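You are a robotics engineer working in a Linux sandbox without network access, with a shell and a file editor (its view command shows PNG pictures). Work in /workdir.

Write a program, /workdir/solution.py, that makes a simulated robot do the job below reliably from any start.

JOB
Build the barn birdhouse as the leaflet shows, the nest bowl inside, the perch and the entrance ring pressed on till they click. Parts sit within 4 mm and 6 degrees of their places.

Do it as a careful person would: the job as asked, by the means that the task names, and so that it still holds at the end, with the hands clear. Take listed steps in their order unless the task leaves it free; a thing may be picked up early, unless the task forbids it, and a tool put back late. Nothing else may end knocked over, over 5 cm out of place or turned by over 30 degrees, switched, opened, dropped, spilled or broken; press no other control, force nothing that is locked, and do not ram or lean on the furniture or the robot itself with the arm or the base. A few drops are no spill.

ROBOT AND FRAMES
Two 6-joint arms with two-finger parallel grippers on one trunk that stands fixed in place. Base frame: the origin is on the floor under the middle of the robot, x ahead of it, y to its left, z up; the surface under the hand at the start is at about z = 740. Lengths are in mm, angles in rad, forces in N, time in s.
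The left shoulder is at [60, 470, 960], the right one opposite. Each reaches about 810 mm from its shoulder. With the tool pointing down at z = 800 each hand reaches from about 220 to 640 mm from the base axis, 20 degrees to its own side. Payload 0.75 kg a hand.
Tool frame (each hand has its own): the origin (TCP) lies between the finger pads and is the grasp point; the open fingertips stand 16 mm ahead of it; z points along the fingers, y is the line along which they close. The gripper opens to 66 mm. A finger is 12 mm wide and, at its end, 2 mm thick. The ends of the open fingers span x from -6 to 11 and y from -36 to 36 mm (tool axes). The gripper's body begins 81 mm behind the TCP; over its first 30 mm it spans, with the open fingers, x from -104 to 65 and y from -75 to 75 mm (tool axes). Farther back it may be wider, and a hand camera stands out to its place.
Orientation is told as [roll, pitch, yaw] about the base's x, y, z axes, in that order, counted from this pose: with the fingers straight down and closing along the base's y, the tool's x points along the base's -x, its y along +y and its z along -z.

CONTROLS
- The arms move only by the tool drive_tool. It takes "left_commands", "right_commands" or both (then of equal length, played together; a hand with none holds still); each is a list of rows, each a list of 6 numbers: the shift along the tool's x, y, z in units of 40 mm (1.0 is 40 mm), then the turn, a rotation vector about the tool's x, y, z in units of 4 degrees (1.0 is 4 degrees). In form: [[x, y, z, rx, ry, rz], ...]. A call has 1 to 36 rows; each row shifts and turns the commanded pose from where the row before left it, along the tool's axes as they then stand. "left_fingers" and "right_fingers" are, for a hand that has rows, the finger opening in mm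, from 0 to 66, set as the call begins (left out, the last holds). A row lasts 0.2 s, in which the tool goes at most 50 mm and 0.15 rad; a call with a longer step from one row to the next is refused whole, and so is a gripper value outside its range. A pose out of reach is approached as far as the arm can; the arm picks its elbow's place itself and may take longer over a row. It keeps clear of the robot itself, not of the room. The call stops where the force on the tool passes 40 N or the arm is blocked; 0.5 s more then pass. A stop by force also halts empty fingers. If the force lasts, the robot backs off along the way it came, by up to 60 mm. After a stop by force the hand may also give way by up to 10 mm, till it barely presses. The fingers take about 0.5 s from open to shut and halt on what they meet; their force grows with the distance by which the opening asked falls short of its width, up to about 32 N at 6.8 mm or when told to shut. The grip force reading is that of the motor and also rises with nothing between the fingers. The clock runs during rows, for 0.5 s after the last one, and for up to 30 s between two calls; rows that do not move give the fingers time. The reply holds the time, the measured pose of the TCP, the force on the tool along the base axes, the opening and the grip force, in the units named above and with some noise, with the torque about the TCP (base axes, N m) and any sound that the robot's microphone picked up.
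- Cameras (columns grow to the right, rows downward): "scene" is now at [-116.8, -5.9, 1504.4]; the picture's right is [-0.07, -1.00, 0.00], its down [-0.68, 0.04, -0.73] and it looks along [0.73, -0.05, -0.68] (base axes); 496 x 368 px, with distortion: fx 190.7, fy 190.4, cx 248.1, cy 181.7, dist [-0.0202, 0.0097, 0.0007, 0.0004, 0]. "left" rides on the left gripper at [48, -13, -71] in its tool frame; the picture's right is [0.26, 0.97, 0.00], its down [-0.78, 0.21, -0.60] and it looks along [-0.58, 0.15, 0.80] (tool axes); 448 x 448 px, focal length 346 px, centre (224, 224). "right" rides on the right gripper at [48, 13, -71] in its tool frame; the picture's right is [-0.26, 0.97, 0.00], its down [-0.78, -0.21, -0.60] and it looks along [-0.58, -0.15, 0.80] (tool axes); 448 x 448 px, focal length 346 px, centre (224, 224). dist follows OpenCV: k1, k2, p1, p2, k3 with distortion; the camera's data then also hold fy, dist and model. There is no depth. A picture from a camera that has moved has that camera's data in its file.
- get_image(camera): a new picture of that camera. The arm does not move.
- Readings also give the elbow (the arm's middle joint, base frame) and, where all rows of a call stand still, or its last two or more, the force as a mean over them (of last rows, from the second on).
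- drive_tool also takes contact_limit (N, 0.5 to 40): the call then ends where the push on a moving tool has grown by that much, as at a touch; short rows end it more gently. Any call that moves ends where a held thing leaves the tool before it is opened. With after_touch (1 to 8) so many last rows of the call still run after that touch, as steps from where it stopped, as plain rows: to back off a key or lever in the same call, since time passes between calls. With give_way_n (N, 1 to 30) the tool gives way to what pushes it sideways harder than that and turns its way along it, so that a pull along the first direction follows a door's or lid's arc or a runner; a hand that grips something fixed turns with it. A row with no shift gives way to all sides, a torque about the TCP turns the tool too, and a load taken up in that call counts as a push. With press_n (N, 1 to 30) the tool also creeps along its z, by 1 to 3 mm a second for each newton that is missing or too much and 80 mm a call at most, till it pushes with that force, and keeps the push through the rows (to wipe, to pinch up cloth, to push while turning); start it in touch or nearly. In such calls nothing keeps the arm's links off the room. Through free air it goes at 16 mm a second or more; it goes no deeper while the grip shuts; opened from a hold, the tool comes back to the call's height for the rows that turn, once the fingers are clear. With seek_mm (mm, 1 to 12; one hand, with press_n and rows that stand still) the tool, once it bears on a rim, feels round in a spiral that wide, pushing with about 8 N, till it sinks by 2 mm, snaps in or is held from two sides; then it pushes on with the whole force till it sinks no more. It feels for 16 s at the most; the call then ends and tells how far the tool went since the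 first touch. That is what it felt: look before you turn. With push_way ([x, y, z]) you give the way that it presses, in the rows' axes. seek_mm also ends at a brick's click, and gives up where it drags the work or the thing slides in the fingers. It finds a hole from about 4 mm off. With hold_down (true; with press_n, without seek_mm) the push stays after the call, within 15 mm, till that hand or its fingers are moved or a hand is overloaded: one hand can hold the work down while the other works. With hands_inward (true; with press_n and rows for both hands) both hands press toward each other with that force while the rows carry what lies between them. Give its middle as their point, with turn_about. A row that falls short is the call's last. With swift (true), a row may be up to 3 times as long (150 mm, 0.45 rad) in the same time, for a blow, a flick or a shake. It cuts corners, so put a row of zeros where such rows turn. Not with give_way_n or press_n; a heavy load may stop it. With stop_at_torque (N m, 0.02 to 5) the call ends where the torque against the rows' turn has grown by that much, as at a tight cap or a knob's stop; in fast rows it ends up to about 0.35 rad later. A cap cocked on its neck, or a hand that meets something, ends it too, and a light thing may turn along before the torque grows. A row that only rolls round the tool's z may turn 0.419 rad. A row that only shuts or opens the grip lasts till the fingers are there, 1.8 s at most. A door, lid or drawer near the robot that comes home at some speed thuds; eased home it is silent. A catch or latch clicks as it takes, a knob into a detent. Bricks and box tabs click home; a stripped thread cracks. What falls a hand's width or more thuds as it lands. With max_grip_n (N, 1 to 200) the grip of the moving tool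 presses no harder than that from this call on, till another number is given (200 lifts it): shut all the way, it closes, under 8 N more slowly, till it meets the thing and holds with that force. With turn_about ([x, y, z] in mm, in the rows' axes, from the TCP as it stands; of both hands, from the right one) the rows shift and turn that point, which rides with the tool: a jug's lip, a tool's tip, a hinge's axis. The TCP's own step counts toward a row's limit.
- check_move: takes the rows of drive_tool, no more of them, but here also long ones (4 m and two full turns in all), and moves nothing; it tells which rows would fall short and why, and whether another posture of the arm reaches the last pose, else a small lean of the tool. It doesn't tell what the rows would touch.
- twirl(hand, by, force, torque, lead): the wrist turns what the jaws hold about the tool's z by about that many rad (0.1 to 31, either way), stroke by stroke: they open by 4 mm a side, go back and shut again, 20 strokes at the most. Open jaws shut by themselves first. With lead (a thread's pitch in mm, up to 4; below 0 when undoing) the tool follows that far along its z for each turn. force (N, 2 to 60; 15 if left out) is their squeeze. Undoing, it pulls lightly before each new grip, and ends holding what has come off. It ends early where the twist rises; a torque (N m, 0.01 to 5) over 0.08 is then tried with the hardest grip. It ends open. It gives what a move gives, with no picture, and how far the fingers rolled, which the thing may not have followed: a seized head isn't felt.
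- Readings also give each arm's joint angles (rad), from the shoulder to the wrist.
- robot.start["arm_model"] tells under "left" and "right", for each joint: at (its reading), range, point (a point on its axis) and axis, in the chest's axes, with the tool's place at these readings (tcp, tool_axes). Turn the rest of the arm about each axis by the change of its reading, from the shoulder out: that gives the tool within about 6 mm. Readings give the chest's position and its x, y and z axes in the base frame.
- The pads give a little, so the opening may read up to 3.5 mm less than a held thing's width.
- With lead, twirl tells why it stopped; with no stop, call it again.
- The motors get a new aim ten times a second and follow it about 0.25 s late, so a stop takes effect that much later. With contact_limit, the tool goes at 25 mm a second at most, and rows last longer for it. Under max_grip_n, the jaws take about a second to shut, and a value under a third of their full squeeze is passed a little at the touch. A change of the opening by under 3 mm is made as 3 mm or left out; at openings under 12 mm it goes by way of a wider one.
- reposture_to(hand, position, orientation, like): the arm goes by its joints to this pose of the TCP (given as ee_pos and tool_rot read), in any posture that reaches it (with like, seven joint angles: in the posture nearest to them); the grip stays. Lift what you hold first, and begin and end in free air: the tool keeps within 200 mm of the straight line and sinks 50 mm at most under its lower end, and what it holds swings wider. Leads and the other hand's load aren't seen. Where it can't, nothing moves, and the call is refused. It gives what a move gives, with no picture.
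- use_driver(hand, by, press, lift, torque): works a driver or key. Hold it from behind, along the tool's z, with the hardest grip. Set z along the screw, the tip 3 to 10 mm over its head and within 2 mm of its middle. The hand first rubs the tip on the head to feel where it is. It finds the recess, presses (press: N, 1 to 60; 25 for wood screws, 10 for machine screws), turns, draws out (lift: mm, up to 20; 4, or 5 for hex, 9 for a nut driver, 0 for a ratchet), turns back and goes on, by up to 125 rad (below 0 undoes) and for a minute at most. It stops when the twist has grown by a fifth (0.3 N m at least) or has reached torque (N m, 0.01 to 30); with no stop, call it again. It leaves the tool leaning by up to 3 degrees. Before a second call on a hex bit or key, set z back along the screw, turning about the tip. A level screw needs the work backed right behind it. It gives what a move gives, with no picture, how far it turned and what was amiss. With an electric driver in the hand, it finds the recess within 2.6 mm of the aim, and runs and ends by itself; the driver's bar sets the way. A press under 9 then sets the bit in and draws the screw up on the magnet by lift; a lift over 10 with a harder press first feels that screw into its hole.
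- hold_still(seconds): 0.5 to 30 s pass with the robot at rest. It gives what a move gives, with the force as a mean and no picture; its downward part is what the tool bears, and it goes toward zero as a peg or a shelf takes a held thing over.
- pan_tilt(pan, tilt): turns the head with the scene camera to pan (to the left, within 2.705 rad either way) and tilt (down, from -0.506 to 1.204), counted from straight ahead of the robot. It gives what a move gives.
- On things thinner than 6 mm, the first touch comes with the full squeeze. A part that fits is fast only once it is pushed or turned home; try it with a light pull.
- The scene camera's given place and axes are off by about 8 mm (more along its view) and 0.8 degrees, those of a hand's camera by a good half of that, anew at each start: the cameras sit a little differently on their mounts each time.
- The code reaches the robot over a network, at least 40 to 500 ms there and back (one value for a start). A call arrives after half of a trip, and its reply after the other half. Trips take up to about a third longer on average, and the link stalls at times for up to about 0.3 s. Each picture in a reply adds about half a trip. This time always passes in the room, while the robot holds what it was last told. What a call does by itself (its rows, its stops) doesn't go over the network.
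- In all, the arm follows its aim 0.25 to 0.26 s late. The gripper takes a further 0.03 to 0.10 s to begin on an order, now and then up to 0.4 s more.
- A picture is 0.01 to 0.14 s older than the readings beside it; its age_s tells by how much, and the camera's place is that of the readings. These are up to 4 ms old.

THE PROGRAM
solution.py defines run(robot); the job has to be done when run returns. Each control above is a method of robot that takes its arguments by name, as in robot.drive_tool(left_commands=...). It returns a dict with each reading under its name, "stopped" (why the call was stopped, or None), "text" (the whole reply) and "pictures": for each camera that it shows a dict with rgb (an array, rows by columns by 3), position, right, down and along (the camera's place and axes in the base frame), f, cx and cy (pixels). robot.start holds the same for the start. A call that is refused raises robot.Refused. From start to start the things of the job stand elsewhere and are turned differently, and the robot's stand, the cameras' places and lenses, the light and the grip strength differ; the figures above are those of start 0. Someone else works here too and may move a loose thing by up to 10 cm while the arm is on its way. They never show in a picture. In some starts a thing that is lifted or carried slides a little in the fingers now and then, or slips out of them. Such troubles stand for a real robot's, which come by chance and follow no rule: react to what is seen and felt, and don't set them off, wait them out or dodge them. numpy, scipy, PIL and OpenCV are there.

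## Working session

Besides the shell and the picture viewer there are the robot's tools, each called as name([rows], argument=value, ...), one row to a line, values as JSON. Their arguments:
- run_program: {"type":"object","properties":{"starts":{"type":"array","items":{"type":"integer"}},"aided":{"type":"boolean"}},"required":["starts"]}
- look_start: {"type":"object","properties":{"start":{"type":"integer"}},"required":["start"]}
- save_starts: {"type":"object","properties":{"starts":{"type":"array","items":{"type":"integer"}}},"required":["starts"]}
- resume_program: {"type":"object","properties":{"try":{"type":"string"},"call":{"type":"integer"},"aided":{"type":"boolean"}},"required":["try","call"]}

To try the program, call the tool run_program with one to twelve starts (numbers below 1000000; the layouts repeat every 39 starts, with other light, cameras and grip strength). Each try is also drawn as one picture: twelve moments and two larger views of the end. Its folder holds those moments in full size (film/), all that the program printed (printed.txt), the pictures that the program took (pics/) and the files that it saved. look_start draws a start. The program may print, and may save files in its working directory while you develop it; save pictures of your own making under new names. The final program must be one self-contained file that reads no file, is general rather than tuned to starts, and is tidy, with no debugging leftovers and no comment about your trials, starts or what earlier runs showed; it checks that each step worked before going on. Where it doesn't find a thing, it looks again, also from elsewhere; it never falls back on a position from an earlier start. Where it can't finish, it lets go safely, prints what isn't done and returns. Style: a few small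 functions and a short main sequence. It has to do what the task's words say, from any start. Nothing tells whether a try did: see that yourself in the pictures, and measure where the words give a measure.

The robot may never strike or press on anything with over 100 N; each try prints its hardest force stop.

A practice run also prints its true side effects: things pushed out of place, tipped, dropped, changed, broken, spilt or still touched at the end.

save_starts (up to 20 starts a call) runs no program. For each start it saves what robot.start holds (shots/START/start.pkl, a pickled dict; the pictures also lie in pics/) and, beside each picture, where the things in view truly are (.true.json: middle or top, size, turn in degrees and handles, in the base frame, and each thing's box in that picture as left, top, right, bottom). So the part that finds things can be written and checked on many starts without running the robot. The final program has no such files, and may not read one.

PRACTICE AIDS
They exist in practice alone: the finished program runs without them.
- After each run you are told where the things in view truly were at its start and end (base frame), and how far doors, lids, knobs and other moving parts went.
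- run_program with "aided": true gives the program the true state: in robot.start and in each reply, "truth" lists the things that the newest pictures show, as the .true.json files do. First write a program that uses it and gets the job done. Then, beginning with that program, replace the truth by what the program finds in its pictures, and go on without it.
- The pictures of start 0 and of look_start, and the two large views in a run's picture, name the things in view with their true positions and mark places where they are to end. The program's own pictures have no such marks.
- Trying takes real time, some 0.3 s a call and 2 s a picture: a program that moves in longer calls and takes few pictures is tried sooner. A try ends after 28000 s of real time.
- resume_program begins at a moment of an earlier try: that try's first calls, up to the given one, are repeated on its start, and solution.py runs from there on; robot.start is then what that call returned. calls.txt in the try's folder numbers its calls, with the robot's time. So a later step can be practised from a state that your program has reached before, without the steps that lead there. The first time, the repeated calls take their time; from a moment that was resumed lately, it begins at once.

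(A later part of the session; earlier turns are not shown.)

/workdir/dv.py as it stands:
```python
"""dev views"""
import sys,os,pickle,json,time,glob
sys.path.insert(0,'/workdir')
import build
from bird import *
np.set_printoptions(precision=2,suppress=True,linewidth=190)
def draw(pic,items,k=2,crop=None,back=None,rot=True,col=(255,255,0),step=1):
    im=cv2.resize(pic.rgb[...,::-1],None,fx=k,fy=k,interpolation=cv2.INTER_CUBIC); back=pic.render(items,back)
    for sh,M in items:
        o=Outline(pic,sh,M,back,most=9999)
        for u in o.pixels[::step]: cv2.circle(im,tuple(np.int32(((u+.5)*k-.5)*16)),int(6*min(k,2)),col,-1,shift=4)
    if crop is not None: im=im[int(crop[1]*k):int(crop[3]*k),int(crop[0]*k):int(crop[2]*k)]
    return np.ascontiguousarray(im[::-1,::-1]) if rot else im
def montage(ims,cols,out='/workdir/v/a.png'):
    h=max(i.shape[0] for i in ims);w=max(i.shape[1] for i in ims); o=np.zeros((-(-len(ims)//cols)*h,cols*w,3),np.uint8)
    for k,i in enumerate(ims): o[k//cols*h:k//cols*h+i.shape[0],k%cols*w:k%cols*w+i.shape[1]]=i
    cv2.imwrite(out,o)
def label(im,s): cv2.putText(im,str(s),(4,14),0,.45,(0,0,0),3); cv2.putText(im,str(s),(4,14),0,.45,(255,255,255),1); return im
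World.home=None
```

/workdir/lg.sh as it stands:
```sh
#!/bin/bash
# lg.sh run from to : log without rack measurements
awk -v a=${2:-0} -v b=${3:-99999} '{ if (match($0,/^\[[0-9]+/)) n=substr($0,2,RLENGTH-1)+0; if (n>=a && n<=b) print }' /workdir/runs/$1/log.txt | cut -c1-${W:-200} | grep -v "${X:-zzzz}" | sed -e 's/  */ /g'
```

```bash
cd /workdir && ./lg.sh 053_start395 76 102 | cut -c1-330; cat lk.py | head -40; python lk.py 053_start395 60 86 94 97 102 150 c=3
```

```text
[77 220s] r hat: ok q0.72 f0.80 n175 s1.5 d0.7/1.0
[77 220s] relay ring right 11.911809062939975 [ 395.96 -345.13 751.81]
[79 226s] r ring: ok q0.92 f0.85 n272 s1.2 d1.0/0.2
[81 228s] r ring: ok q0.89 f0.81 n242 s0.3 d0.1/0.1
[83 231s] settle 1 [ 0.17 0.45 0.14 -0.1 0.15 0.02] -2.2
[84 232s] gripped ring 46.8 [-0.25 -1.21 0.06 0.01 -0.27 -0.05]
[86 234s] r ring: ok q0.71 f0.64 n230 s0.5 d0.9/0.5
[86 234s] in hand ring 46.8 [-0.52 -0.07 -0.33 0.46 0.23 0.19]
[88 239s] r ring: ok q0.54 f0.58 n230 s0.9 d0.1/1.7
[90 243s] settle 1 [-1.78 -0.42 2.99 -0.22 1.06 0.31] -12.5
[91 244s] settle 1 [-1.94 -0.54 2.53 -0.2 1.57 0.41] -15.0
[92 246s] !! drive_tool stopped in row 8 (right hand): the force on the tool passed its limit at 40 N (the readings are from after the stop); the commanded pose is now the measured one None time: 24
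[92 246s] TROUBLE the right arm was stopped
[94 250s] r ring: ok q0.64 f0.59 n196 s4.8 d2.2/25.7 x1
[96 255s] settle 1 [-0.94 2.48 -0.94 0.96 -0.29 -0.51] 8.5
[97 257s] settle 1 [-1.51 1.75 0.51 0.56 -0.33 -0.5 ] 9.2
[98 258s] settle 1 [-1.19 1.15 -0.42 0.41 -0.42 -0.43] 10.0
[99 260s] set down [ 2.17 -2.2 0.24 -0.37 -0.04 0.44]
[102 264s] r ring: ok q0.96 f0.89 n196 s1.3 d3.3/1.4
[102 264s] plan floor right -5.7 z [ 0. 0.62 -0.79]
[102 264s] relay floor left 2.458074045924897 [425.08 5.93 771.5 ]
"""lk.py run n[@name or @x0,y0,x1,y1] ... : overlays"""
from dv import *
def load(run,n):
    f=glob.glob(f'/workdir/runs/{run}/look_{int(n):04d}.pkl')[0]; r=pickle.load(open(f,'rb'))
    e=Eyes.__new__(Eyes); e.picture=Picture(r['data'],r['cast']); e.eye=r['camera']+' eye'; e.world=r['after']; e.cast={r['camera']:r['cast']}; e.fallen=set(); e.aloft=None; r['eyes']=e
    return r
def show(r,k=1,name=None,crop=None,plain=False,which='after',size=440):
    e=r['eyes']; e.world=w=r[which]; pic=e.picture
    if name:
        M=[f[1] for f in r['fits'] if f[0]==name]; M=M[-1] if M else w.pose(name,e.eye)
        u=pic.project(carry(M,HULLS[name])).clip(0,448); c=(u.min(0)+u.max(0))/2; h=min(224,max((u.max(0)-u.min(0)).max()/2+10,20)); c=c.clip(h,448-h); crop=(*(c-h),*(c+h))
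    if crop is not None: k=size/max(crop[2]-crop[0],crop[3]-crop[1])
    im=cv2.resize(pic.rgb[...,::-1],None,fx=k,fy=k,interpolation=cv2.INTER_CUBIC)
    fits={f[0]:f for f in r['fits']}
    for n in [] if plain else w.known():
        if n=='board': continue
        M=fits[n][1] if n in fits else w.pose(n,e.eye); col=(255,255,0) if n in fits and fits[n][2] else (255,0,255) if n in fits else (255,128,0)
        for u in Outline(pic,SHAPES[n],M,e.backdrop(n),most=9999).pixels: cv2.circle(im,tuple(np.int32(((u+.5)*k-.5)*16)),int(5*min(k,2.5)),col,-1,shift=4)
    if crop is not None: im=im[int(crop[1]*k):int(crop[3]*k),int(crop[0]*k):int(crop[2]*k)]
    return label(np.ascontiguousarray(im if r['camera']=='scene' else im[::-1,::-1]),f"{r['n']} {r['camera']}")
if __name__=='__main__':
    run=sys.argv[1]; ims=[]; cols=3
    for a in sys.argv[2:]:
        if '_start' in a: run=a; continue
        if a.startswith('c='): cols=int(a[2:]); continue
        plain=a.endswith('!'); a=a.rstrip('!'); n,_,c=a.partition('@'); r=load(run,n)
        ims.append(show(r,plain=plain,name=c.replace('_',' ') if c and ',' not in c else None,crop=[float(v) for v in c.split(',')] if ',' in c else None))
    montage(ims,min(cols,len(ims)))Traceback (most recent call last):
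  File "/workdir/lk.py", line 26, in <module>
    plain=a.endswith('!'); a=a.rstrip('!'); n,_,c=a.partition('@'); r=load(run,n)
                                                                      ~~~~^^^^^^^
  File "/workdir/lk.py", line 4, in load
    f=glob.glob(f'/workdir/runs/{run}/look_{int(n):04d}.pkl')[0]; r=pickle.load(open(f,'rb'))
      ~~~~~~~~~~~~~~~~~~~~~~~~~~~~~~~~~~~~~~~~~~~~~~~~~~~~~~~^^^
IndexError: list index out of range
```

```bash
cd /workdir && cat src/s5_world.py; sed -n 1,400p src/s9_scout.py
```

```text
# ---------------------------------------------------------------- what is where

JOINT_DOUBT = np.array([.015, .008, .01, .035, .03, .035])
TRUNK = [(shift(-60, 0, 805), np.array([230, 600, 35]))] + [
    (shift(*SHOULDER[hand][:2], 920), np.array([75, 75, 90])) for hand in HANDS]
# Round the board's first place: the leaflet behind it, and the wall and the cloth to its right.
SURROUNDS = np.array([[(near + 28 * k, -20 - half, 67 * k - 6), (400, half - 20, 67 * k + 61)]
                      for k in range(4) for near, half in ((200, 230), (218, 310))]
                     + [[(-999, -999, -99), (999, -662, 999)], [(230, -999, -99), (999, -450, 80)]])


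class World:
    """A Kalman filter over the joints' zero errors, the cameras' mounts and the poses of all things."""

    def __init__(self):
        names = [*HANDS, "left eye", "right eye", "scene eye", *SHAPES]
        self.slot = {name: slice(6 * i, 6 * i + 6) for i, name in enumerate(names)}
        self.state, self.cover = np.zeros(6 * len(names)), np.zeros((6 * len(names),) * 2)
        self.parent, self.base, self.read, self.opening, self.blocked, self.home = {}, {}, {}, {}, [], None
        for hand in HANDS:
            self.cover[self.slot[hand], self.slot[hand]] = np.diag(JOINT_DOUBT ** 2)

    def put(self, name, parent, frame, cover, twist=0):
        slot = self.slot[name]
        self.parent[name], self.base[name], self.state[slot] = parent, frame, twist
        self.cover[slot] = self.cover[:, slot] = 0
        self.cover[slot, slot] = cover

    def loosen(self, name, cover):
        self.cover[self.slot[name], self.slot[name]] += cover

    def slack(self, name):
        """How a thing may have slid: in the fingers, in its seat or on the board."""
        holder = self.parent[name]
        if holder in HANDS:
            move, cover = adjoint(self.pose(holder, name) @ shift(PAD)), spread((1, .2, 1), (1.5, 2, .6))
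        elif "wall" in name or "gable" in name or holder == "board" and name in RACKED:
            move, cover = adjoint(shift(0, 0, SHAPES[name].boxes[:, 0, 2].min() + 8)), spread(.3, (1, .4, .3))
        else:
            move = adjoint(pose(self.pose(name, holder)[:3, :3].T))
            cover = spread((.35, 1, .35), .6) if holder == "floor" else spread((1, 1, .1), (.1, .1, .8))
        return move @ cover @ move.T

    def slacken(self, name, scale=1):
        """Allows for a small slide since the last look; a mounted part stays near its seat."""
        if self.parent[name] == "floor":
            for values in (self.state, self.cover, self.cover.T):
                values[self.slot[name]] *= .8
        self.loosen(name, self.slack(name) * scale ** 2)

    def tried(self, tools):
        """Which of these tool poses are near one that was tried in vain."""
        misses = [norm((tools - vain)[..., :3, :] * [60, 60, 60, 1], axis=(-2, -1)) for vain in self.blocked]
        return np.min([np.full(tools.shape[:-2], np.inf), *misses], 0) < 22

    def forget(self, name):
        self.parent.pop(name, None)

    def known(self):
        return [name for name in SHAPES if name in self.parent and self.parent[name] in (None, *HANDS, *self.parent)]

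    def joints(self, hand):
        return self.read[hand] + self.state[self.slot[hand]]

    def shape(self, name):
        return fingers_shape(self.opening[name]) if name in HANDS else SHAPES[name]

    def locate(self, name):
        """The pose in the base frame, and how it moves with the state."""
        slope = np.zeros((6, len(self.state)))
        if name is None:
            return EYE, slope
        if name in HANDS:
            slope[:, self.slot[name]] = screws(name, self.joints(name))
            return forward(name, self.joints(name)), slope
        frame, slope = self.locate(self.parent[name])
        frame = frame @ self.base[name] @ to_pose(self.state[self.slot[name]])
        slope[:, self.slot[name]] = adjoint(frame)
        return frame, slope

    def pose(self, name, within=None):
        return inv(self.locate(within)[0]) @ self.locate(name)[0]

    def relate(self, name, within):
        (frame, slope), (outer, outer_slope) = self.locate(name), self.locate(within)
        return inv(outer) @ frame, adjoint(inv(frame)) @ (slope - outer_slope)

    def doubt(self, name, within):
        slope = self.relate(name, within)[1]
        return slope @ self.cover @ slope.T + spread(.12, .07)

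    def fuse(self, name, eye, fit):
        start = self.state.copy()
        for _ in range(3):
            frame, slope = self.relate(name, eye)
            miss = to_twist(inv(frame) @ fit.frame) + slope @ (self.state - start)
            gain = self.cover @ slope.T @ inv(np.eye(6) + fit.matrix @ self.doubt(name, eye))
            self.state = start + gain @ (fit.matrix @ miss + fit.vector)
        self.cover -= gain @ fit.matrix @ slope @ self.cover
        self.cover = (self.cover + self.cover.T) / 2

    def obstacles(self, ignore=(), ground=True):
        """Inverse poses and half sizes of all boxes, with or without the table and the board's top."""
        names = [name for name in self.known() if name not in ignore]
        groups = [(self.pose(name), SHAPES[name].boxes[2 * (name == "board" and not ground):]) for name in names]
        if "board" in names:
            groups.append((self.pose("board") if self.home is None else self.home, SURROUNDS))
        boxes = TRUNK + [(frame @ shift(box.mean(0)), (box[1] - box[0]) / 2) for frame, group in groups for box in group]
        return inv(np.array([frame for frame, _ in boxes])), np.array([half for _, half in boxes])


def distances(points, obstacles):
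    """Distance of each point from the nearest box; negative inside."""
    frames, halves = obstacles
    flat = points.reshape(-1, 3).astype(np.float32)
    out = np.inf
    for frame, half in zip(frames.astype(np.float32), halves.astype(np.float32)):
        beyond = np.abs(flat @ frame[:3, :3].T + frame[:3, 3]) - half
        outside = np.maximum(beyond, 0)
        inside = np.minimum(np.maximum(np.maximum(beyond[:, 0], beyond[:, 1]), beyond[:, 2]), 0)
        out = np.minimum(out, np.sqrt(np.einsum("ij,ij->i", outside, outside)) + inside)
    return out.reshape(points.shape[:-1])


class Room:
    """The free space for one arm, with the other arm and all things as they stand."""

    def __init__(self, world, hand, ignore=(), rival=None):
        self.hand, other = hand, OTHER[hand]
        self.obstacles = world.obstacles(ignore)
        centres, radii = spheres(other, np.array([world.joints(other) if rival is None else rival]), world.opening[other])
        self.rival = centres[0], np.maximum(radii, 5)

    def free(self, points):
        centres, radii = self.rival
        apart = cdist(points.reshape(-1, 3), centres)
        apart -= radii
        return np.minimum(distances(points, self.obstacles), apart.min(1).reshape(points.shape[:-1]))

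    def clearance(self, joints, opening, load=None, nimble=1):
        """Least clearance of the arm and of the points that it carries, for each row of joint angles.

        That of the fingers, which need less, counts nimble times."""
        joints = np.atleast_2d(joints)
        centres, radii = spheres(self.hand, joints, opening)
        if load is not None:
            tools = forward(self.hand, joints)
            centres = np.concatenate([centres, load @ tools[:, :3, :3].transpose(0, 2, 1) + tools[:, None, :3, 3]], 1)
            radii = np.r_[radii, np.zeros(len(load))]
        return ((self.free(centres) - radii) * np.where(radii > 0, 1, nimble)).min(1)

# ---------------------------------------------------------------- finding the parts

SMALL = ("beam", "bowl", "hat", "ring", "cupola", "perch")
SWEEPS = [(-60, -290), (-60, 290), (-80, 150), (-80, -100), (110, -90), (110, 60), (90, 330), (-150, 380),
          (-150, -380), (60, -380), (170, 250)]


class Scout:
    """Moves the hand cameras about to calibrate the arms and to find things."""

    def __init__(self, robot):
        self.robot, self.world = robot, World()
        self.arms = {hand: Arm(robot, self.world, hand) for hand in HANDS}
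        self.eyes = Eyes(robot, self.world)

    def post(self, hand, point, distance, wish, unlike=(), ignore=()):
        """Turns a hand's camera on a point. False where the arm can't get a view."""
        for joints in itertools.islice(vantages(self.world, hand, point, distance, wish, unlike, ignore), 3):
            with contextlib.suppress(Trouble):
                self.arms[hand].travel(joints, OPEN)
                return True
        return False

    def watch(self, hand, *view, **options):
        if self.post(hand, *view, **options):
            self.eyes.take(hand)
            return True
        return False

    def nearer(self, point):
        """The hand on a point's side, or else the empty one; the other arm is parked."""
        hand = min(HANDS, key=lambda hand: (bool(self.arms[hand].load), norm(point - SHOULDER[hand])))
        self.arms[OTHER[hand]].park()
        return hand

    def park(self):
        for arm in self.arms.values():
            arm.park()

    def overview(self, names):
        """Finds large things with the head's camera."""
        self.park()
        for pan, tilt in ((0, .9), (-.25, .8), (.25, 1)):
            self.robot.pan_tilt(pan=pan, tilt=tilt)
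            self.eyes.take("scene")
            if all(self.eyes.spot(name) for name in names):
                return
        raise Trouble(f"the {' or the '.join(names)} is not in sight")

    def calibrate(self, hand):
        """Views the floor from unlike postures, which tells the arm's errors."""
        used = []
        self.arms[OTHER[hand]].park()
        for distance in (300, 250, 280, 230, 250):
            if self.watch(hand, self.world.pose("floor")[:3, 3], distance, -Z * .4, used):
                used.append(self.world.joints(hand))
                if self.eyes.measure("floor", far=False) or self.eyes.spot("floor"):
                    self.eyes.measure_all([name for name in self.world.known() if name != "floor"])
                    for name in self.missing(SMALL) * (len(used) > 2):
                        self.eyes.spot(name)

    def missing(self, names):
        return [name for name in names if name not in self.world.parent]

    def sweep(self, names, first=()):
        """Looks over the board place by place, then from the head, then closer at what was glimpsed, till these are found."""
        glimpsed, tried, board = [], [], self.world.pose("board")
        for point in [*first, *carry(board, level(SWEEPS, 15))]:
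            if self.missing(names) and self.watch(self.nearer(point), point, 290, -Z, ignore=SHAPES):
                self.eyes.measure_all(self.world.known())
                for name in [name for name in self.missing(names) if not self.eyes.spot(name)]:
                    glimpsed += self.eyes.glimpses(name)
        if self.missing(names):
            self.park()
            self.eyes.take("scene")
            glimpsed[:0] = [glimpse for name in self.missing(names) for glimpse in self.eyes.glimpses(name)]
        glimpsed.sort(key=lambda glimpse: (np.abs(carry(inv(board), glimpse[1])[:2]) > [170, 400]).any())
        while glimpsed and len(tried) < 14:
            name, point = glimpsed.pop(0)
            again = sum(norm(point - other) < 40 for other in tried)
            if self.missing([name]) and again < 3:
                tried.append(point)
                hand, size = self.nearer(point), np.ptp(HULLS[name], axis=0).max()
                wish = -Z + (0, unit(point - SHOULDER[hand]), X * .6)[again]
                if self.watch(hand, point, 160 + size, wish) and not self.eyes.spot(name):
                    glimpsed += self.eyes.glimpses(name)

    def search_roof(self, name):
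        """Looks for a fallen panel on top of the house."""
        self.eyes.aloft = name
        for hand in HANDS:
            if self.missing([name]) and self.watch(self.nearer(SHOULDER[hand]), carry(self.world.pose("floor"), Z * 140), 270, -Z):
                self.eyes.spot(name)
        self.eyes.aloft = None

    def regard(self, hand, name):
        """Measures a fallen plate, or a part that the other hand holds, face on. True if it is seen."""
        for side in (1, -1, .3):
            frame = self.world.pose(name) @ shift(SHAPES[name].boxes[0].mean(0))
            facing = frame[:3, 1] * np.sign(frame[:3, 1] @ (unit(frame[:3, 3] - SHOULDER[hand]) - Z))
            if self.watch(hand, frame[:3, 3], 220, facing * side - Z * .6, ignore=[name]):
                self.world.slacken(name, 2)
                if self.eyes.measure(name):
                    if "panel" in name and self.world.parent[name] not in HANDS:
                        self.eyes.orient_panel(name)
                    return True
                if self.world.parent[name] not in HANDS:
                    self.eyes.spot(name)
        return False

    def inspect(self, name, parent, frame):
        """Looks for a thing at a given seat, from one side after another. True if it is there."""
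        point = carry(self.world.pose(parent) @ frame, SHAPES[name].boxes[0].mean(0))
        for wish in (X - Z, Y - Z, -Y - Z):
            self.world.put(name, parent, frame, spread(1.5, 1.5))
            if self.watch(self.nearer(point), point, 230, wish * .6, ignore=[name]) and self.eyes.measure(name):
                return True
        self.world.forget(name)
        return False

    def close_up(self, name, wish):
        """Measures a loose part from near by. Gives how far the camera is toward its z, 0 if it isn't seen there."""
        point = self.world.pose(name)[:3, 3]
        if self.watch(self.nearer(point), point, 150, wish * 2, ignore=[name]):
            if (self.eyes.measure(name) or self.eyes.spot(name)) and norm(self.world.pose(name)[:3, 3] - point) < 20:
                return unit(self.world.pose(self.eyes.eye, name)[:3, 3])[2]
        return 0

    def orient_hat(self):
        """Tells which way the hat's slot runs, by its dark."""
        for wish in (0, X * .4, Y * .4, 0):
            if self.close_up("hat", wish - Z) > .45:
                along, across = [self.eyes.brightness("hat", level(np.outer([-5, 5], way), 23.5)) for way in np.eye(2)]
                log('orient hat', along, across)
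                if abs(along - across) > .5:
                    return self.eyes.rest("hat", self.world.pose("hat") @ (EYE if along < across else CROSSWISE), 1, 2)
        raise Lost("hat")

    def orient_perch(self):
        """Tells which end of the perch has the dark socket."""
        axis, socket = self.world.pose("perch")[:3, 2], np.zeros(3)
        for wish in (axis - Z * .6, -axis - Z * .6, axis - Z, -axis - Z):
            toward = self.close_up("perch", wish)
            if abs(toward) > .45:
                inner, rim = np.array([[self.eyes.brightness("perch", level(circle(radius), z))
                                        for z in np.linspace(15, 21, 13) * np.sign(toward)] for radius in (2.4, 3.9)])
                socket += ((rim - inner).max() - .26) * np.sign(toward) * self.world.pose("perch")[:3, 2]
                log('orient perch', toward, (rim - inner).max(), socket)
            if norm(socket) > .4:
                break
        if not socket.any():
            raise Lost("perch")
        frame = self.world.pose("perch")
        self.eyes.rest("perch", frame @ (EYE if socket @ frame[:3, 2] < 0 else spin(X, 180)), 1, 2)

    def survey(self):
        self.overview(["board", "floor"])
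        for name, frame in RACKED.items():
            self.world.put(name, "board", frame, spread(.8, 1))
        for hand in HANDS:
            self.calibrate(hand)
        self.sweep(SMALL)
        self.world.home = self.world.pose("board")
```

```bash
cd /workdir && ls runs/053_start395/look_0[01]* | tr '\n' ' ' | sed 's/runs.053_start395.look_//g'; python lk.py 053_start395 17 60 77 88 150 152 c=3; sed -n 86,94p runs/053_start395/moves.txt | cut -c1-260
```

```text
0004.pkl 0006.pkl 0009.pkl 0012.pkl 0015.pkl 0017.pkl 0020.pkl 0023.pkl 0026.pkl 0029.pkl 0032.pkl 0034.pkl 0037.pkl 0039.pkl 0042.pkl 0044.pkl 0046.pkl 0052.pkl 0054.pkl 0060.pkl 0062.pkl 0064.pkl 0069.pkl 0071.pkl 0077.pkl 0079.pkl 0081.pkl 0086.pkl 0088.pkl 0094.pkl 0102.pkl 0105.pkl 0107.pkl 0115.pkl 0117.pkl 0124.pkl 0127.pkl 0129.pkl 0136.pkl 0140.pkl 0147.pkl 0150.pkl 0152.pkl 0154.pkl 0157.pkl 0159.pkl 0162.pkl 0164.pkl 0167.pkl 0169.pkl 0171.pkl 0174.pkl 0176.pkl 0179.pkl 0181.pkl 0183.pkl 0185.pkl 0187.pkl 0189.pkl 0192.pkl 0194.pkl 0197.pkl 0199.pkl 121 309.3 drive_tool left 9 [413.3  45.5 774.9] F [-5. 11.  2.] w 26.9 q [-1.053, 0.981, 1.276, 0.813, 0.728, 1.436]
122 310.6 drive_tool left 4 [412.6  44.6 774.8] F [ 2. -5.  1.] w 33.1 q [-1.055, 0.982, 1.277, 0.82, 0.728, 1.436]
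123 312.8 drive_tool left 8 [384.9  50.8 803. ] F [ 4. -8. -4.] w 33.1 q [-1.101, 0.88, 1.36, 0.79, 0.781, 1.439]
125 321.5 drive_tool left 36 [376.1   0.7 868.4] F [-4.  6.  2.] w 37.1 q [-0.931, 0.802, 1.177, -0.184, 0.809, -0.82]
126 326.1 drive_tool left 20 [459.7  39.6 824.6] F [-4.  2.  3.] w 37.1 q [-0.687, 0.942, 1.142, -0.623, 0.749, -1.932]
128 327.9 drive_tool left 5 [458.2  31.  803.8] F [-7.  6.  2.] w 37.1 q [-0.7, 0.999, 1.109, -0.634, 0.734, -1.93]
130 329.3 drive_tool left 3 [457.2  24.9 797.1] F [-6.  8.  3.] w 37.1 q [-0.71, 1.022, 1.088, -0.634, 0.728, -1.932]
131 330.9 drive_tool left 5 [458.8  24.6 797. ] F [ 5. -2.  2.] w 37.1 q [-0.709, 1.022, 1.09, -0.641, 0.718, -1.93]
132 332.8 drive_tool left 6 [459.4  17.1 784.1] F [-11.  11.   8.] w 36.7 q [-0.719, 1.068, 1.045, -0.633, 0.72, -1.947]
```

View /workdir/v/a.png

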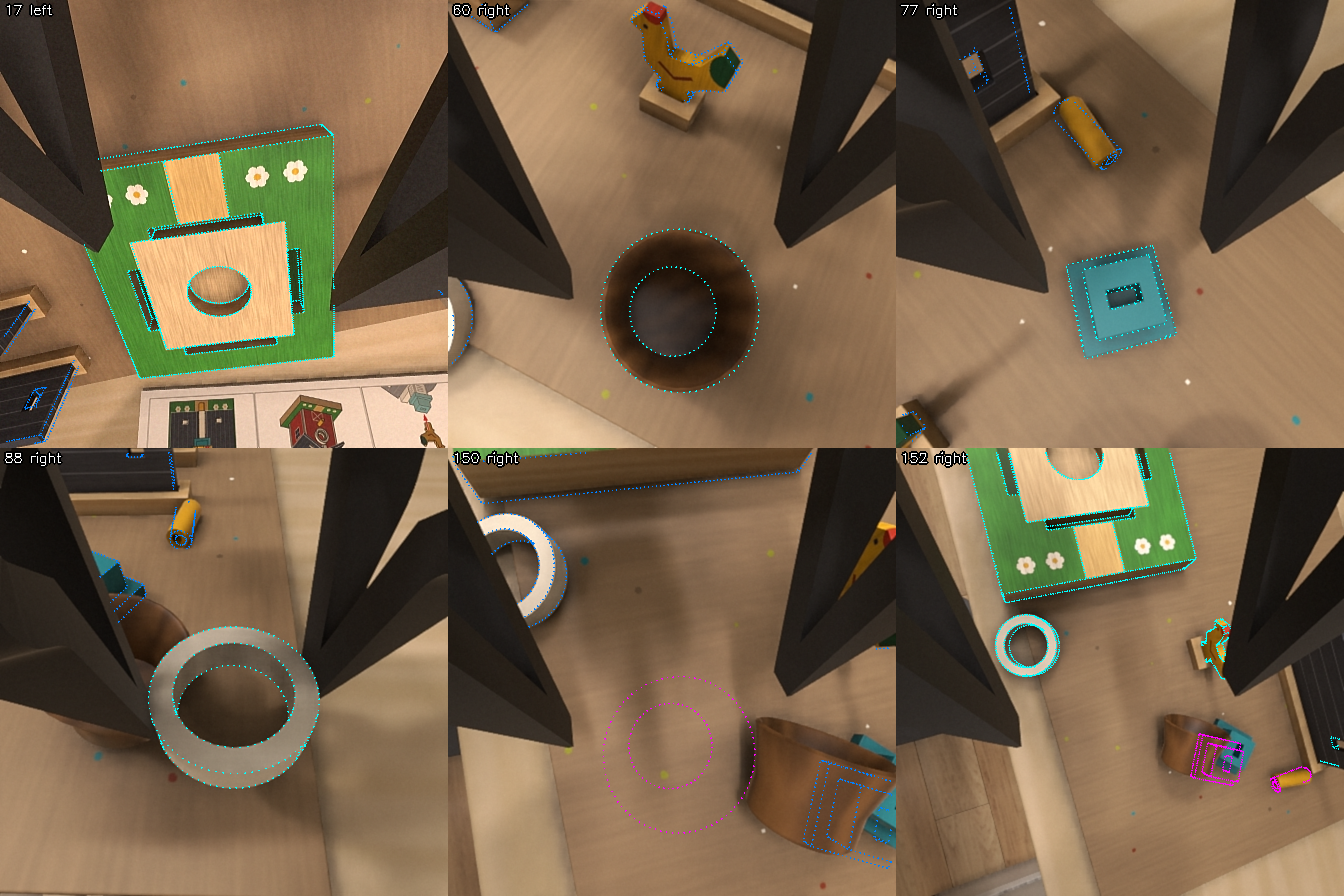

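View /workdir/runs/053_start395/film.png

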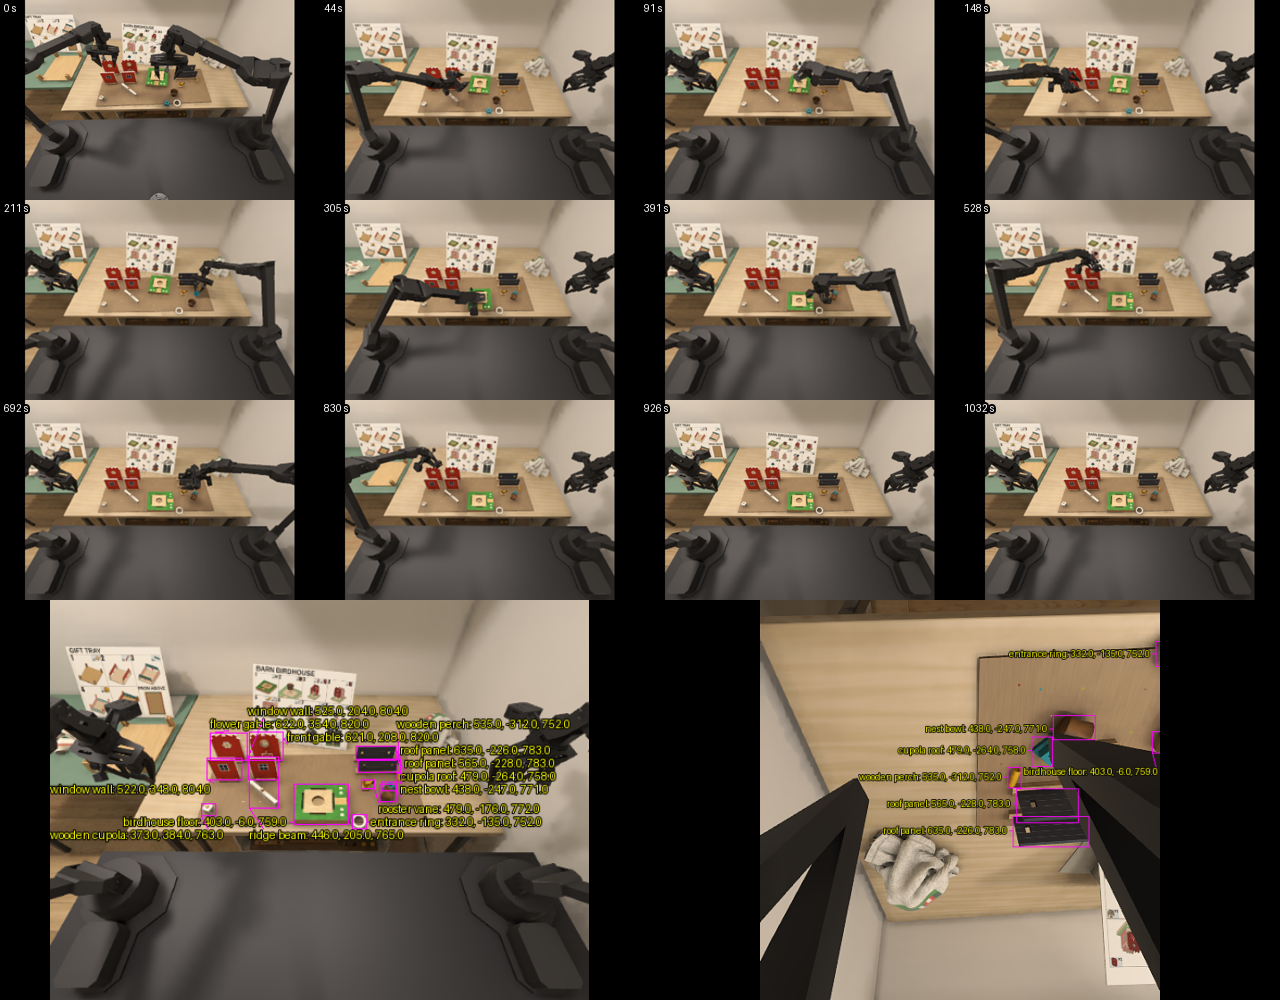

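```bash
cd /workdir && cat src/s7_eyes.py
```

```text
# ---------------------------------------------------------------- looking and finding

def rests(lift, step, span, lying=EYE):
    return [shift(0, 0, lift) @ spin(Z, yaw) @ lying for yaw in range(0, span, step)]


# For things that lie about: their paint, the area it shows (mm2) and the ways they may rest.
LOOSE = {
    "board": ("red", (5000, 90000), [EYE]),
    "floor": ("green", (2500, 45000), rests(26, 15, 360)),
    "bowl": ("brown", (500, 5000), rests(0, 1, 1)),
    "ring": ("white", (300, 2600), rests(6, 1, 1)),
    "perch": ("yellow", (130, 900), rests(6.5, 15, 360, spin(Y, 90))),
    "beam": ("white", (700, 7500), rests(4, 10, 180) + rests(7, 10, 360, spin(Y, 90))),
    "cupola": ("white", (300, 2600), rests(0, 15, 90)),
    "hat": ("teal", (400, 3000), rests(0, 15, 180)),
}
LEANING = [spin(X, 90)] + [spin(X, tilt) @ spin(Y, roll) for tilt in (70, 45, 22, 4) for roll in range(0, 360, 30)]
ONE_FACE = [rest for lying in LEANING for rest in rests(12, 18, 360, lying @ shift(0, 0, -40))]
EITHER_FACE = ONE_FACE + [rest @ spin(Z, 180) for rest in ONE_FACE]
# The same for things that may have fallen.
FALLEN = {
    **dict.fromkeys(("far wall", "near wall", "flower gable"), ("red", (1200, 24000), ONE_FACE)),
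    **dict.fromkeys(("first panel", "second panel"), ("navy", (2000, 20000), ONE_FACE)),
    "front gable": ("red", (1200, 24000), EITHER_FACE),
    "vane": ("yellow", (200, 2000), EITHER_FACE),
    **{name: (*LOOSE[name][:2], [rest for tilt in tilts for rest in rests(15, 15, 360, spin(X, tilt))])
       for name, tilts in {"bowl": (0, 79, 180), "cupola": (0, 90), "hat": (0, 110, 180)}.items()},
}
STOCK = joined({name: RACKED[name] for name in RACKED if "wall" in name or "gable" in name})
REACH = np.repeat([1, 60], 3)


class Eyes:
    """Takes pictures and keeps the world up to date with them."""

    def __init__(self, robot, world):
        self.robot, self.world, self.fallen, self.aloft = robot, world, set(), None
        self.cast = {camera: X * .85 * np.log(data["rgb"].mean() / 120) for camera, data in robot.start["pictures"].items()}
        self.mount = {}
        for hand in HANDS:
            self.mount[hand] = inv(read_pose(robot.start, hand)) @ Picture(robot.start["pictures"][hand], 0).told
            world.put(hand + " eye", hand, self.mount[hand], spread(4.5, .45))

    def take(self, camera):
        world = self.world
        self.picture = Picture(self.robot.get_image(camera=camera)["pictures"][camera], self.cast[camera])
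        self.eye = camera + " eye"
        if camera in HANDS:
            world.read[camera] = backward(camera, self.picture.told @ inv(self.mount[camera]))
        else:
            world.put(self.eye, None, self.picture.told, spread(7, .8))
        bare = self.backdrop(None)[1].astype(int) == PAINT["board"]
        if bare.sum() > 8000:
            self.cast[camera] += (np.median(self.picture.tint[bare], 0) - MEAN[PAINT["board"]]) * [.15, .4, .4]

    def backdrop(self, without):
        """Rendering of everything known but one thing."""
        world, view = self.world, inv(self.world.pose(self.eye))
        names = [name for name in world.known() + list(HANDS) if name != without]
        near, paints = self.picture.render([(world.shape(name), view @ world.pose(name)) for name in names])
        for hand in HANDS:
            centres, radii = spheres(hand, world.joints(hand)[None], 0)
            for centre, radius in zip(carry(view, centres[0]), radii * .9):
                if radius > 0 and centre[2] > radius * 1.5:
                    place = tuple(self.picture.project(centre).astype(int).tolist())
                    cv2.circle(near, place, int(radius * self.picture.focal / centre[2]), 1 / centre[2], -1)
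        return near, paints

    def fit(self, name, backdrop, shape=None, slack=0, start=np.zeros(6)):
        return Fit(self.picture, shape or self.world.shape(name), self.world.pose(name, self.eye),
                   self.world.doubt(name, self.eye) + slack, backdrop, start)

    def measure(self, name, far=True):
        """Refines a thing's pose on the last picture, if need be allowing for a far slip. False if it isn't there."""
        backdrop, slack, trials = self.backdrop(name), self.world.slack(name), []
        sizes, ways = np.linalg.eigh(slack * np.outer(REACH, REACH))
        starts = [ways[:, k] * sizes[k] ** .5 * share / REACH for k in (-1, -2) for share in (4, -4)]
        tries = [(0, .3, np.zeros(6)), (2.5, .44, np.zeros(6))] + [(6, .51, start) for start in [np.zeros(6), *starts]]
        for scale, least, start in tries[:None if far else 1]:
            fit = self.fit(name, backdrop, slack=slack * scale ** 2, start=start)
            sound = fit.count >= (50 if scale else 20) and fit.fill > (.3 if scale else .15) and fit.surprise < 7
            trials.append(((fit.quality - least) * sound, -len(trials), fit, scale))
            if max(trials)[0] > (.17 if len(trials) < 3 else .06) or trials[0][2].count < 12:
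                break
        margin, _, fit, scale = max(trials)
        self.last, self.scale = fit, _
        if margin > 0:
            self.world.loosen(name, slack * scale ** 2)
            self.world.fuse(name, self.eye, fit)
        return margin > 0

    def tints(self, name, points):
        return sample(self.picture.tint, self.picture.project(carry(self.world.pose(name, self.eye), points))[None])[0]

    def brightness(self, name, points):
        """How bright the last picture is at the darker of these points of a thing."""
        return np.percentile(self.tints(name, points)[:, 0], 25)

    def orient_panel(self, name):
        """Tells on a face-on picture which long edge of a panel its holes are nearer to."""
        world, parent = self.world, self.world.parent[name]
        face = 4 * np.sign(world.pose(self.eye, name)[1, 3])
        holes = np.array([[(x, face, z * up) for x in (54, -54) for z in (6, 8, 10)] for up in (1, -1)])
        above, below = [norm(self.tints(name, points) - self.tints(name, points * [.8, 1, 1])) for points in holes]
        log('orient panel', above, below)
        if below > above:
            world.put(name, parent, world.pose(name, parent) @ spin(X, 180), spread(1.5, 1.5))

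    def in_view(self, name):
        centre = carry(self.world.pose(name, self.eye), SHAPES[name].boxes[0].mean(0))
        return 30 < centre[2] < 480 and self.picture.inside(self.picture.project(centre), 0)

    def measure_all(self, names):
        return [name for name in names if name != "board" and self.in_view(name) and self.measure(name, far=False)]

    def ground(self, pixel, z):
        camera = self.world.pose(self.eye)
        ray = camera[:3, :3] @ self.picture.rays(pixel)
        return camera[:3, 3] + ray * (z - camera[2, 3]) / min(ray[2], -.05)

    def traits(self, name):
        return (LOOSE | FALLEN if name in self.fallen else FALLEN | LOOSE)[name]

    def footing(self, name, point):
        """How high over the board a thing rests at a point: one that has fallen may lie on the floor or on the house."""
        onto = name in self.fallen - {"floor"} and (np.abs(carry(inv(self.world.pose("floor")), point)[:2] + [0, 10]) < [80, 90]).all()
        return 140 if name == self.aloft else 26 * onto

    def blobs(self, name, backdrop):
        """Patches of a thing's paint that nothing known accounts for."""
        paint, (least, most), _ = self.traits(name)
        lawn = (backdrop[1].astype(int) == PAINT["green"]) & (name in self.fallen)
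        lowest = "navy" if name == self.aloft else "white" if name in {*RACKED, *self.fallen} else "wood"
        taken = (backdrop[1] >= PAINT[lowest]) & ~lawn
        taken = cv2.dilate(np.uint8(taken), np.ones((5, 5))) > 0
        mask = np.uint8(np.isin(self.picture.classes, [PAINT[paint], PAINT[paint.replace("navy", "black")]]) & ~taken)
        mask = cv2.morphologyEx(mask, cv2.MORPH_OPEN, np.ones((2, 2)))
        merged = cv2.dilate(mask, np.ones((13, 13) if name in ("board", "floor", *RACKED) else (3, 3)))
        count, labels = cv2.connectedComponents(merged)
        found, furniture = [], self.world.obstacles(HULLS, ground=False)
        for blob in [(labels == k) & (mask > 0) for k in range(1, count) if (labels == k).sum() > 25]:
            middle = np.argwhere(blob).mean(0)[::-1]
            place = self.ground(middle, BOARD + 15 + self.footing(name, self.ground(middle, BOARD + 35)))
            area = blob.sum() * (carry(inv(self.world.pose(self.eye)), place)[2] / self.picture.focal) ** 2
            clear = distances(place + Z * 20 * (name in self.fallen), furniture) > 0
            if clear and least < area < most and 190 < place[0] < 800 and -720 < place[1] < 560:
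                found.append((area, place, blob))
        return sorted(found, key=lambda item: -item[0])[:5]

    def overlay(self, name, shape, frame, blob, backdrop):
        """Slides a resting shape under a blob. Gives how well the two agree, and the pose."""
        view, middle, agree = inv(self.world.pose(self.eye)), np.argwhere(blob).mean(0)[::-1], 0
        for _ in range(2):
            frame = self.seated(name, frame)[0]
            near, paints = self.picture.render([(shape, view @ frame)], backdrop)
            shown = (paints.astype(int) == PAINT[self.traits(name)[0]]) & (near > backdrop[0])
            shown &= (paints % 1 < .25) | (self.traits(name)[0] != "white")
            if not shown.any():
                return 0, frame
            centre, z = np.argwhere(shown).mean(0)[::-1], BOARD + 15 + self.footing(name, frame[:3, 3])
            frame = shift(self.ground(middle, z) - self.ground(centre, z)) @ frame
            shown = np.roll(shown, np.rint(middle - centre).astype(int), (1, 0))
            agree = (shown & blob).sum() / (shown | blob).sum()
        return agree, frame

    def seated(self, name, frame):
        """A pose let down onto the board, the table or the edge between them; its doubts, and what it moves with."""
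        if name in ("board", "floor"):
            return frame, .4, .3, "board" if name == "floor" else None
        hull = carry(inv(self.world.pose("board")) @ frame, HULLS[name])
        beyond, foot = (np.abs(hull[:, :2]) - [170, 400]).max(1), hull[:, 2] < hull[:, 2].min() + 2
        drop = 6 if beyond.min() > 4 else 2 if beyond.max() > -4 else 0
        drop = -self.footing(name, carry(frame, HULLS[name][foot].mean(0))) or drop
        frame = shift(0, 0, -drop - hull[:, 2].min()) @ frame
        return (frame, 2.5, 8, None) if drop == 2 else (frame, .7, .7, None if drop > 0 else "board")

    def rest(self, name, frame, mm, degrees):
        """Notes a thing as resting at about this pose; a plate, or a fallen floor or beam, may lean on something."""
        frame, sink, tilt, ground = self.seated(name, frame)
        if name in RACKED or name in self.fallen & {"floor", "beam"}:
            frame, sink, tilt = shift(0, 0, 3) @ frame, 7, 8
        turn = adjoint(inv(frame) @ shift(carry(frame, SHAPES[name].boxes[0].mean(0) * (name in RACKED))))
        cover = turn @ spread((mm, mm, sink), (tilt, tilt, degrees)) @ turn.T
        self.world.put(name, ground, inv(self.world.pose(ground)) @ frame, cover)

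    def guesses(self, name, shape, backdrop):
        """Resting poses under the patches of a thing's paint, each with how well it covers its patch."""
        for _, place, blob in self.blobs(name, backdrop):
            if name in ("board", "floor") or not (blob[[1, -2]].any() or blob[:, [1, -2]].any()):
                middle = shift(place - ((80, 250, 15) if name == "board" else (0, 0, 15)))
                laid = [self.overlay(name, shape, middle @ rest, blob, backdrop) for rest in self.traits(name)[2]]
                laid.sort(key=lambda item: -item[0])
                yield from [item for item in laid[:20 if name in RACKED else 6] if item[0] > max(.3, laid[0][0] * .6)]

    def spot(self, name):
        """Searches the whole of the last picture for a loose thing. One that isn't found keeps its last place."""
        world = self.world
        former = world.pose(name) if name in world.parent else None
        mounted = {part: world.base[part] for part, holder in world.parent.items() if holder == name}
        shape = STOCK if name == "board" else joined({name: EYE, **mounted})
        world.forget(name)
        backdrop, trials = self.backdrop(name), []
        guesses = list(self.guesses(name, shape, backdrop))
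        if name == "floor" and mounted:
            guesses += [(1, shift(x, y, 0) @ former) for x, y in itertools.product((0, -40, 40), repeat=2)]
        if name in RACKED:
            guesses += [(1, world.pose("board") @ RACKED[name])]
        if name == "beam":
            guesses += [(agree, frame @ shift(Y * y)) for agree, frame in guesses[:4] for y in (-40, 40)]
        for agree, frame in guesses:
            self.rest(name, frame, 15 if name in ("board", "floor") else 6, 2 if name == "board" else 8)
            fit = self.fit(name, backdrop, shape)
            alone = self.picture.render([(shape, fit.frame)])[0]
            whole = self.picture.inside(self.picture.project(carry(fit.frame, shape.edges[:, 0])), 0).mean()
            whole *= (alone > backdrop[0]).sum() / ((alone > 0).sum() + 1)
            sure = min(1, fit.count / 40, whole / .8, fit.fill / .5)
            trials.append((fit.quality * sure + agree * .15, fit, frame))
            world.forget(name)
        score, fit, frame = max(trials, key=lambda trial: trial[0], default=(0, None, None))
        log('spot score', name, round(score, 2))
        found = score > (.34 if self.eye == "scene eye" else .62 if self.traits(name)[0] == "white" else .5)
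        if found:
            self.rest(name, frame, 25, 12)
            world.fuse(name, self.eye, fit)
        elif former is not None:
            self.rest(name, former, 8, 4)
        return found

    def glimpses(self, name):
        """Places on the last picture where a thing that isn't found may be."""
        return [(name, place) for _, place, _ in self.blobs(name, self.backdrop(name))[:2]]
```

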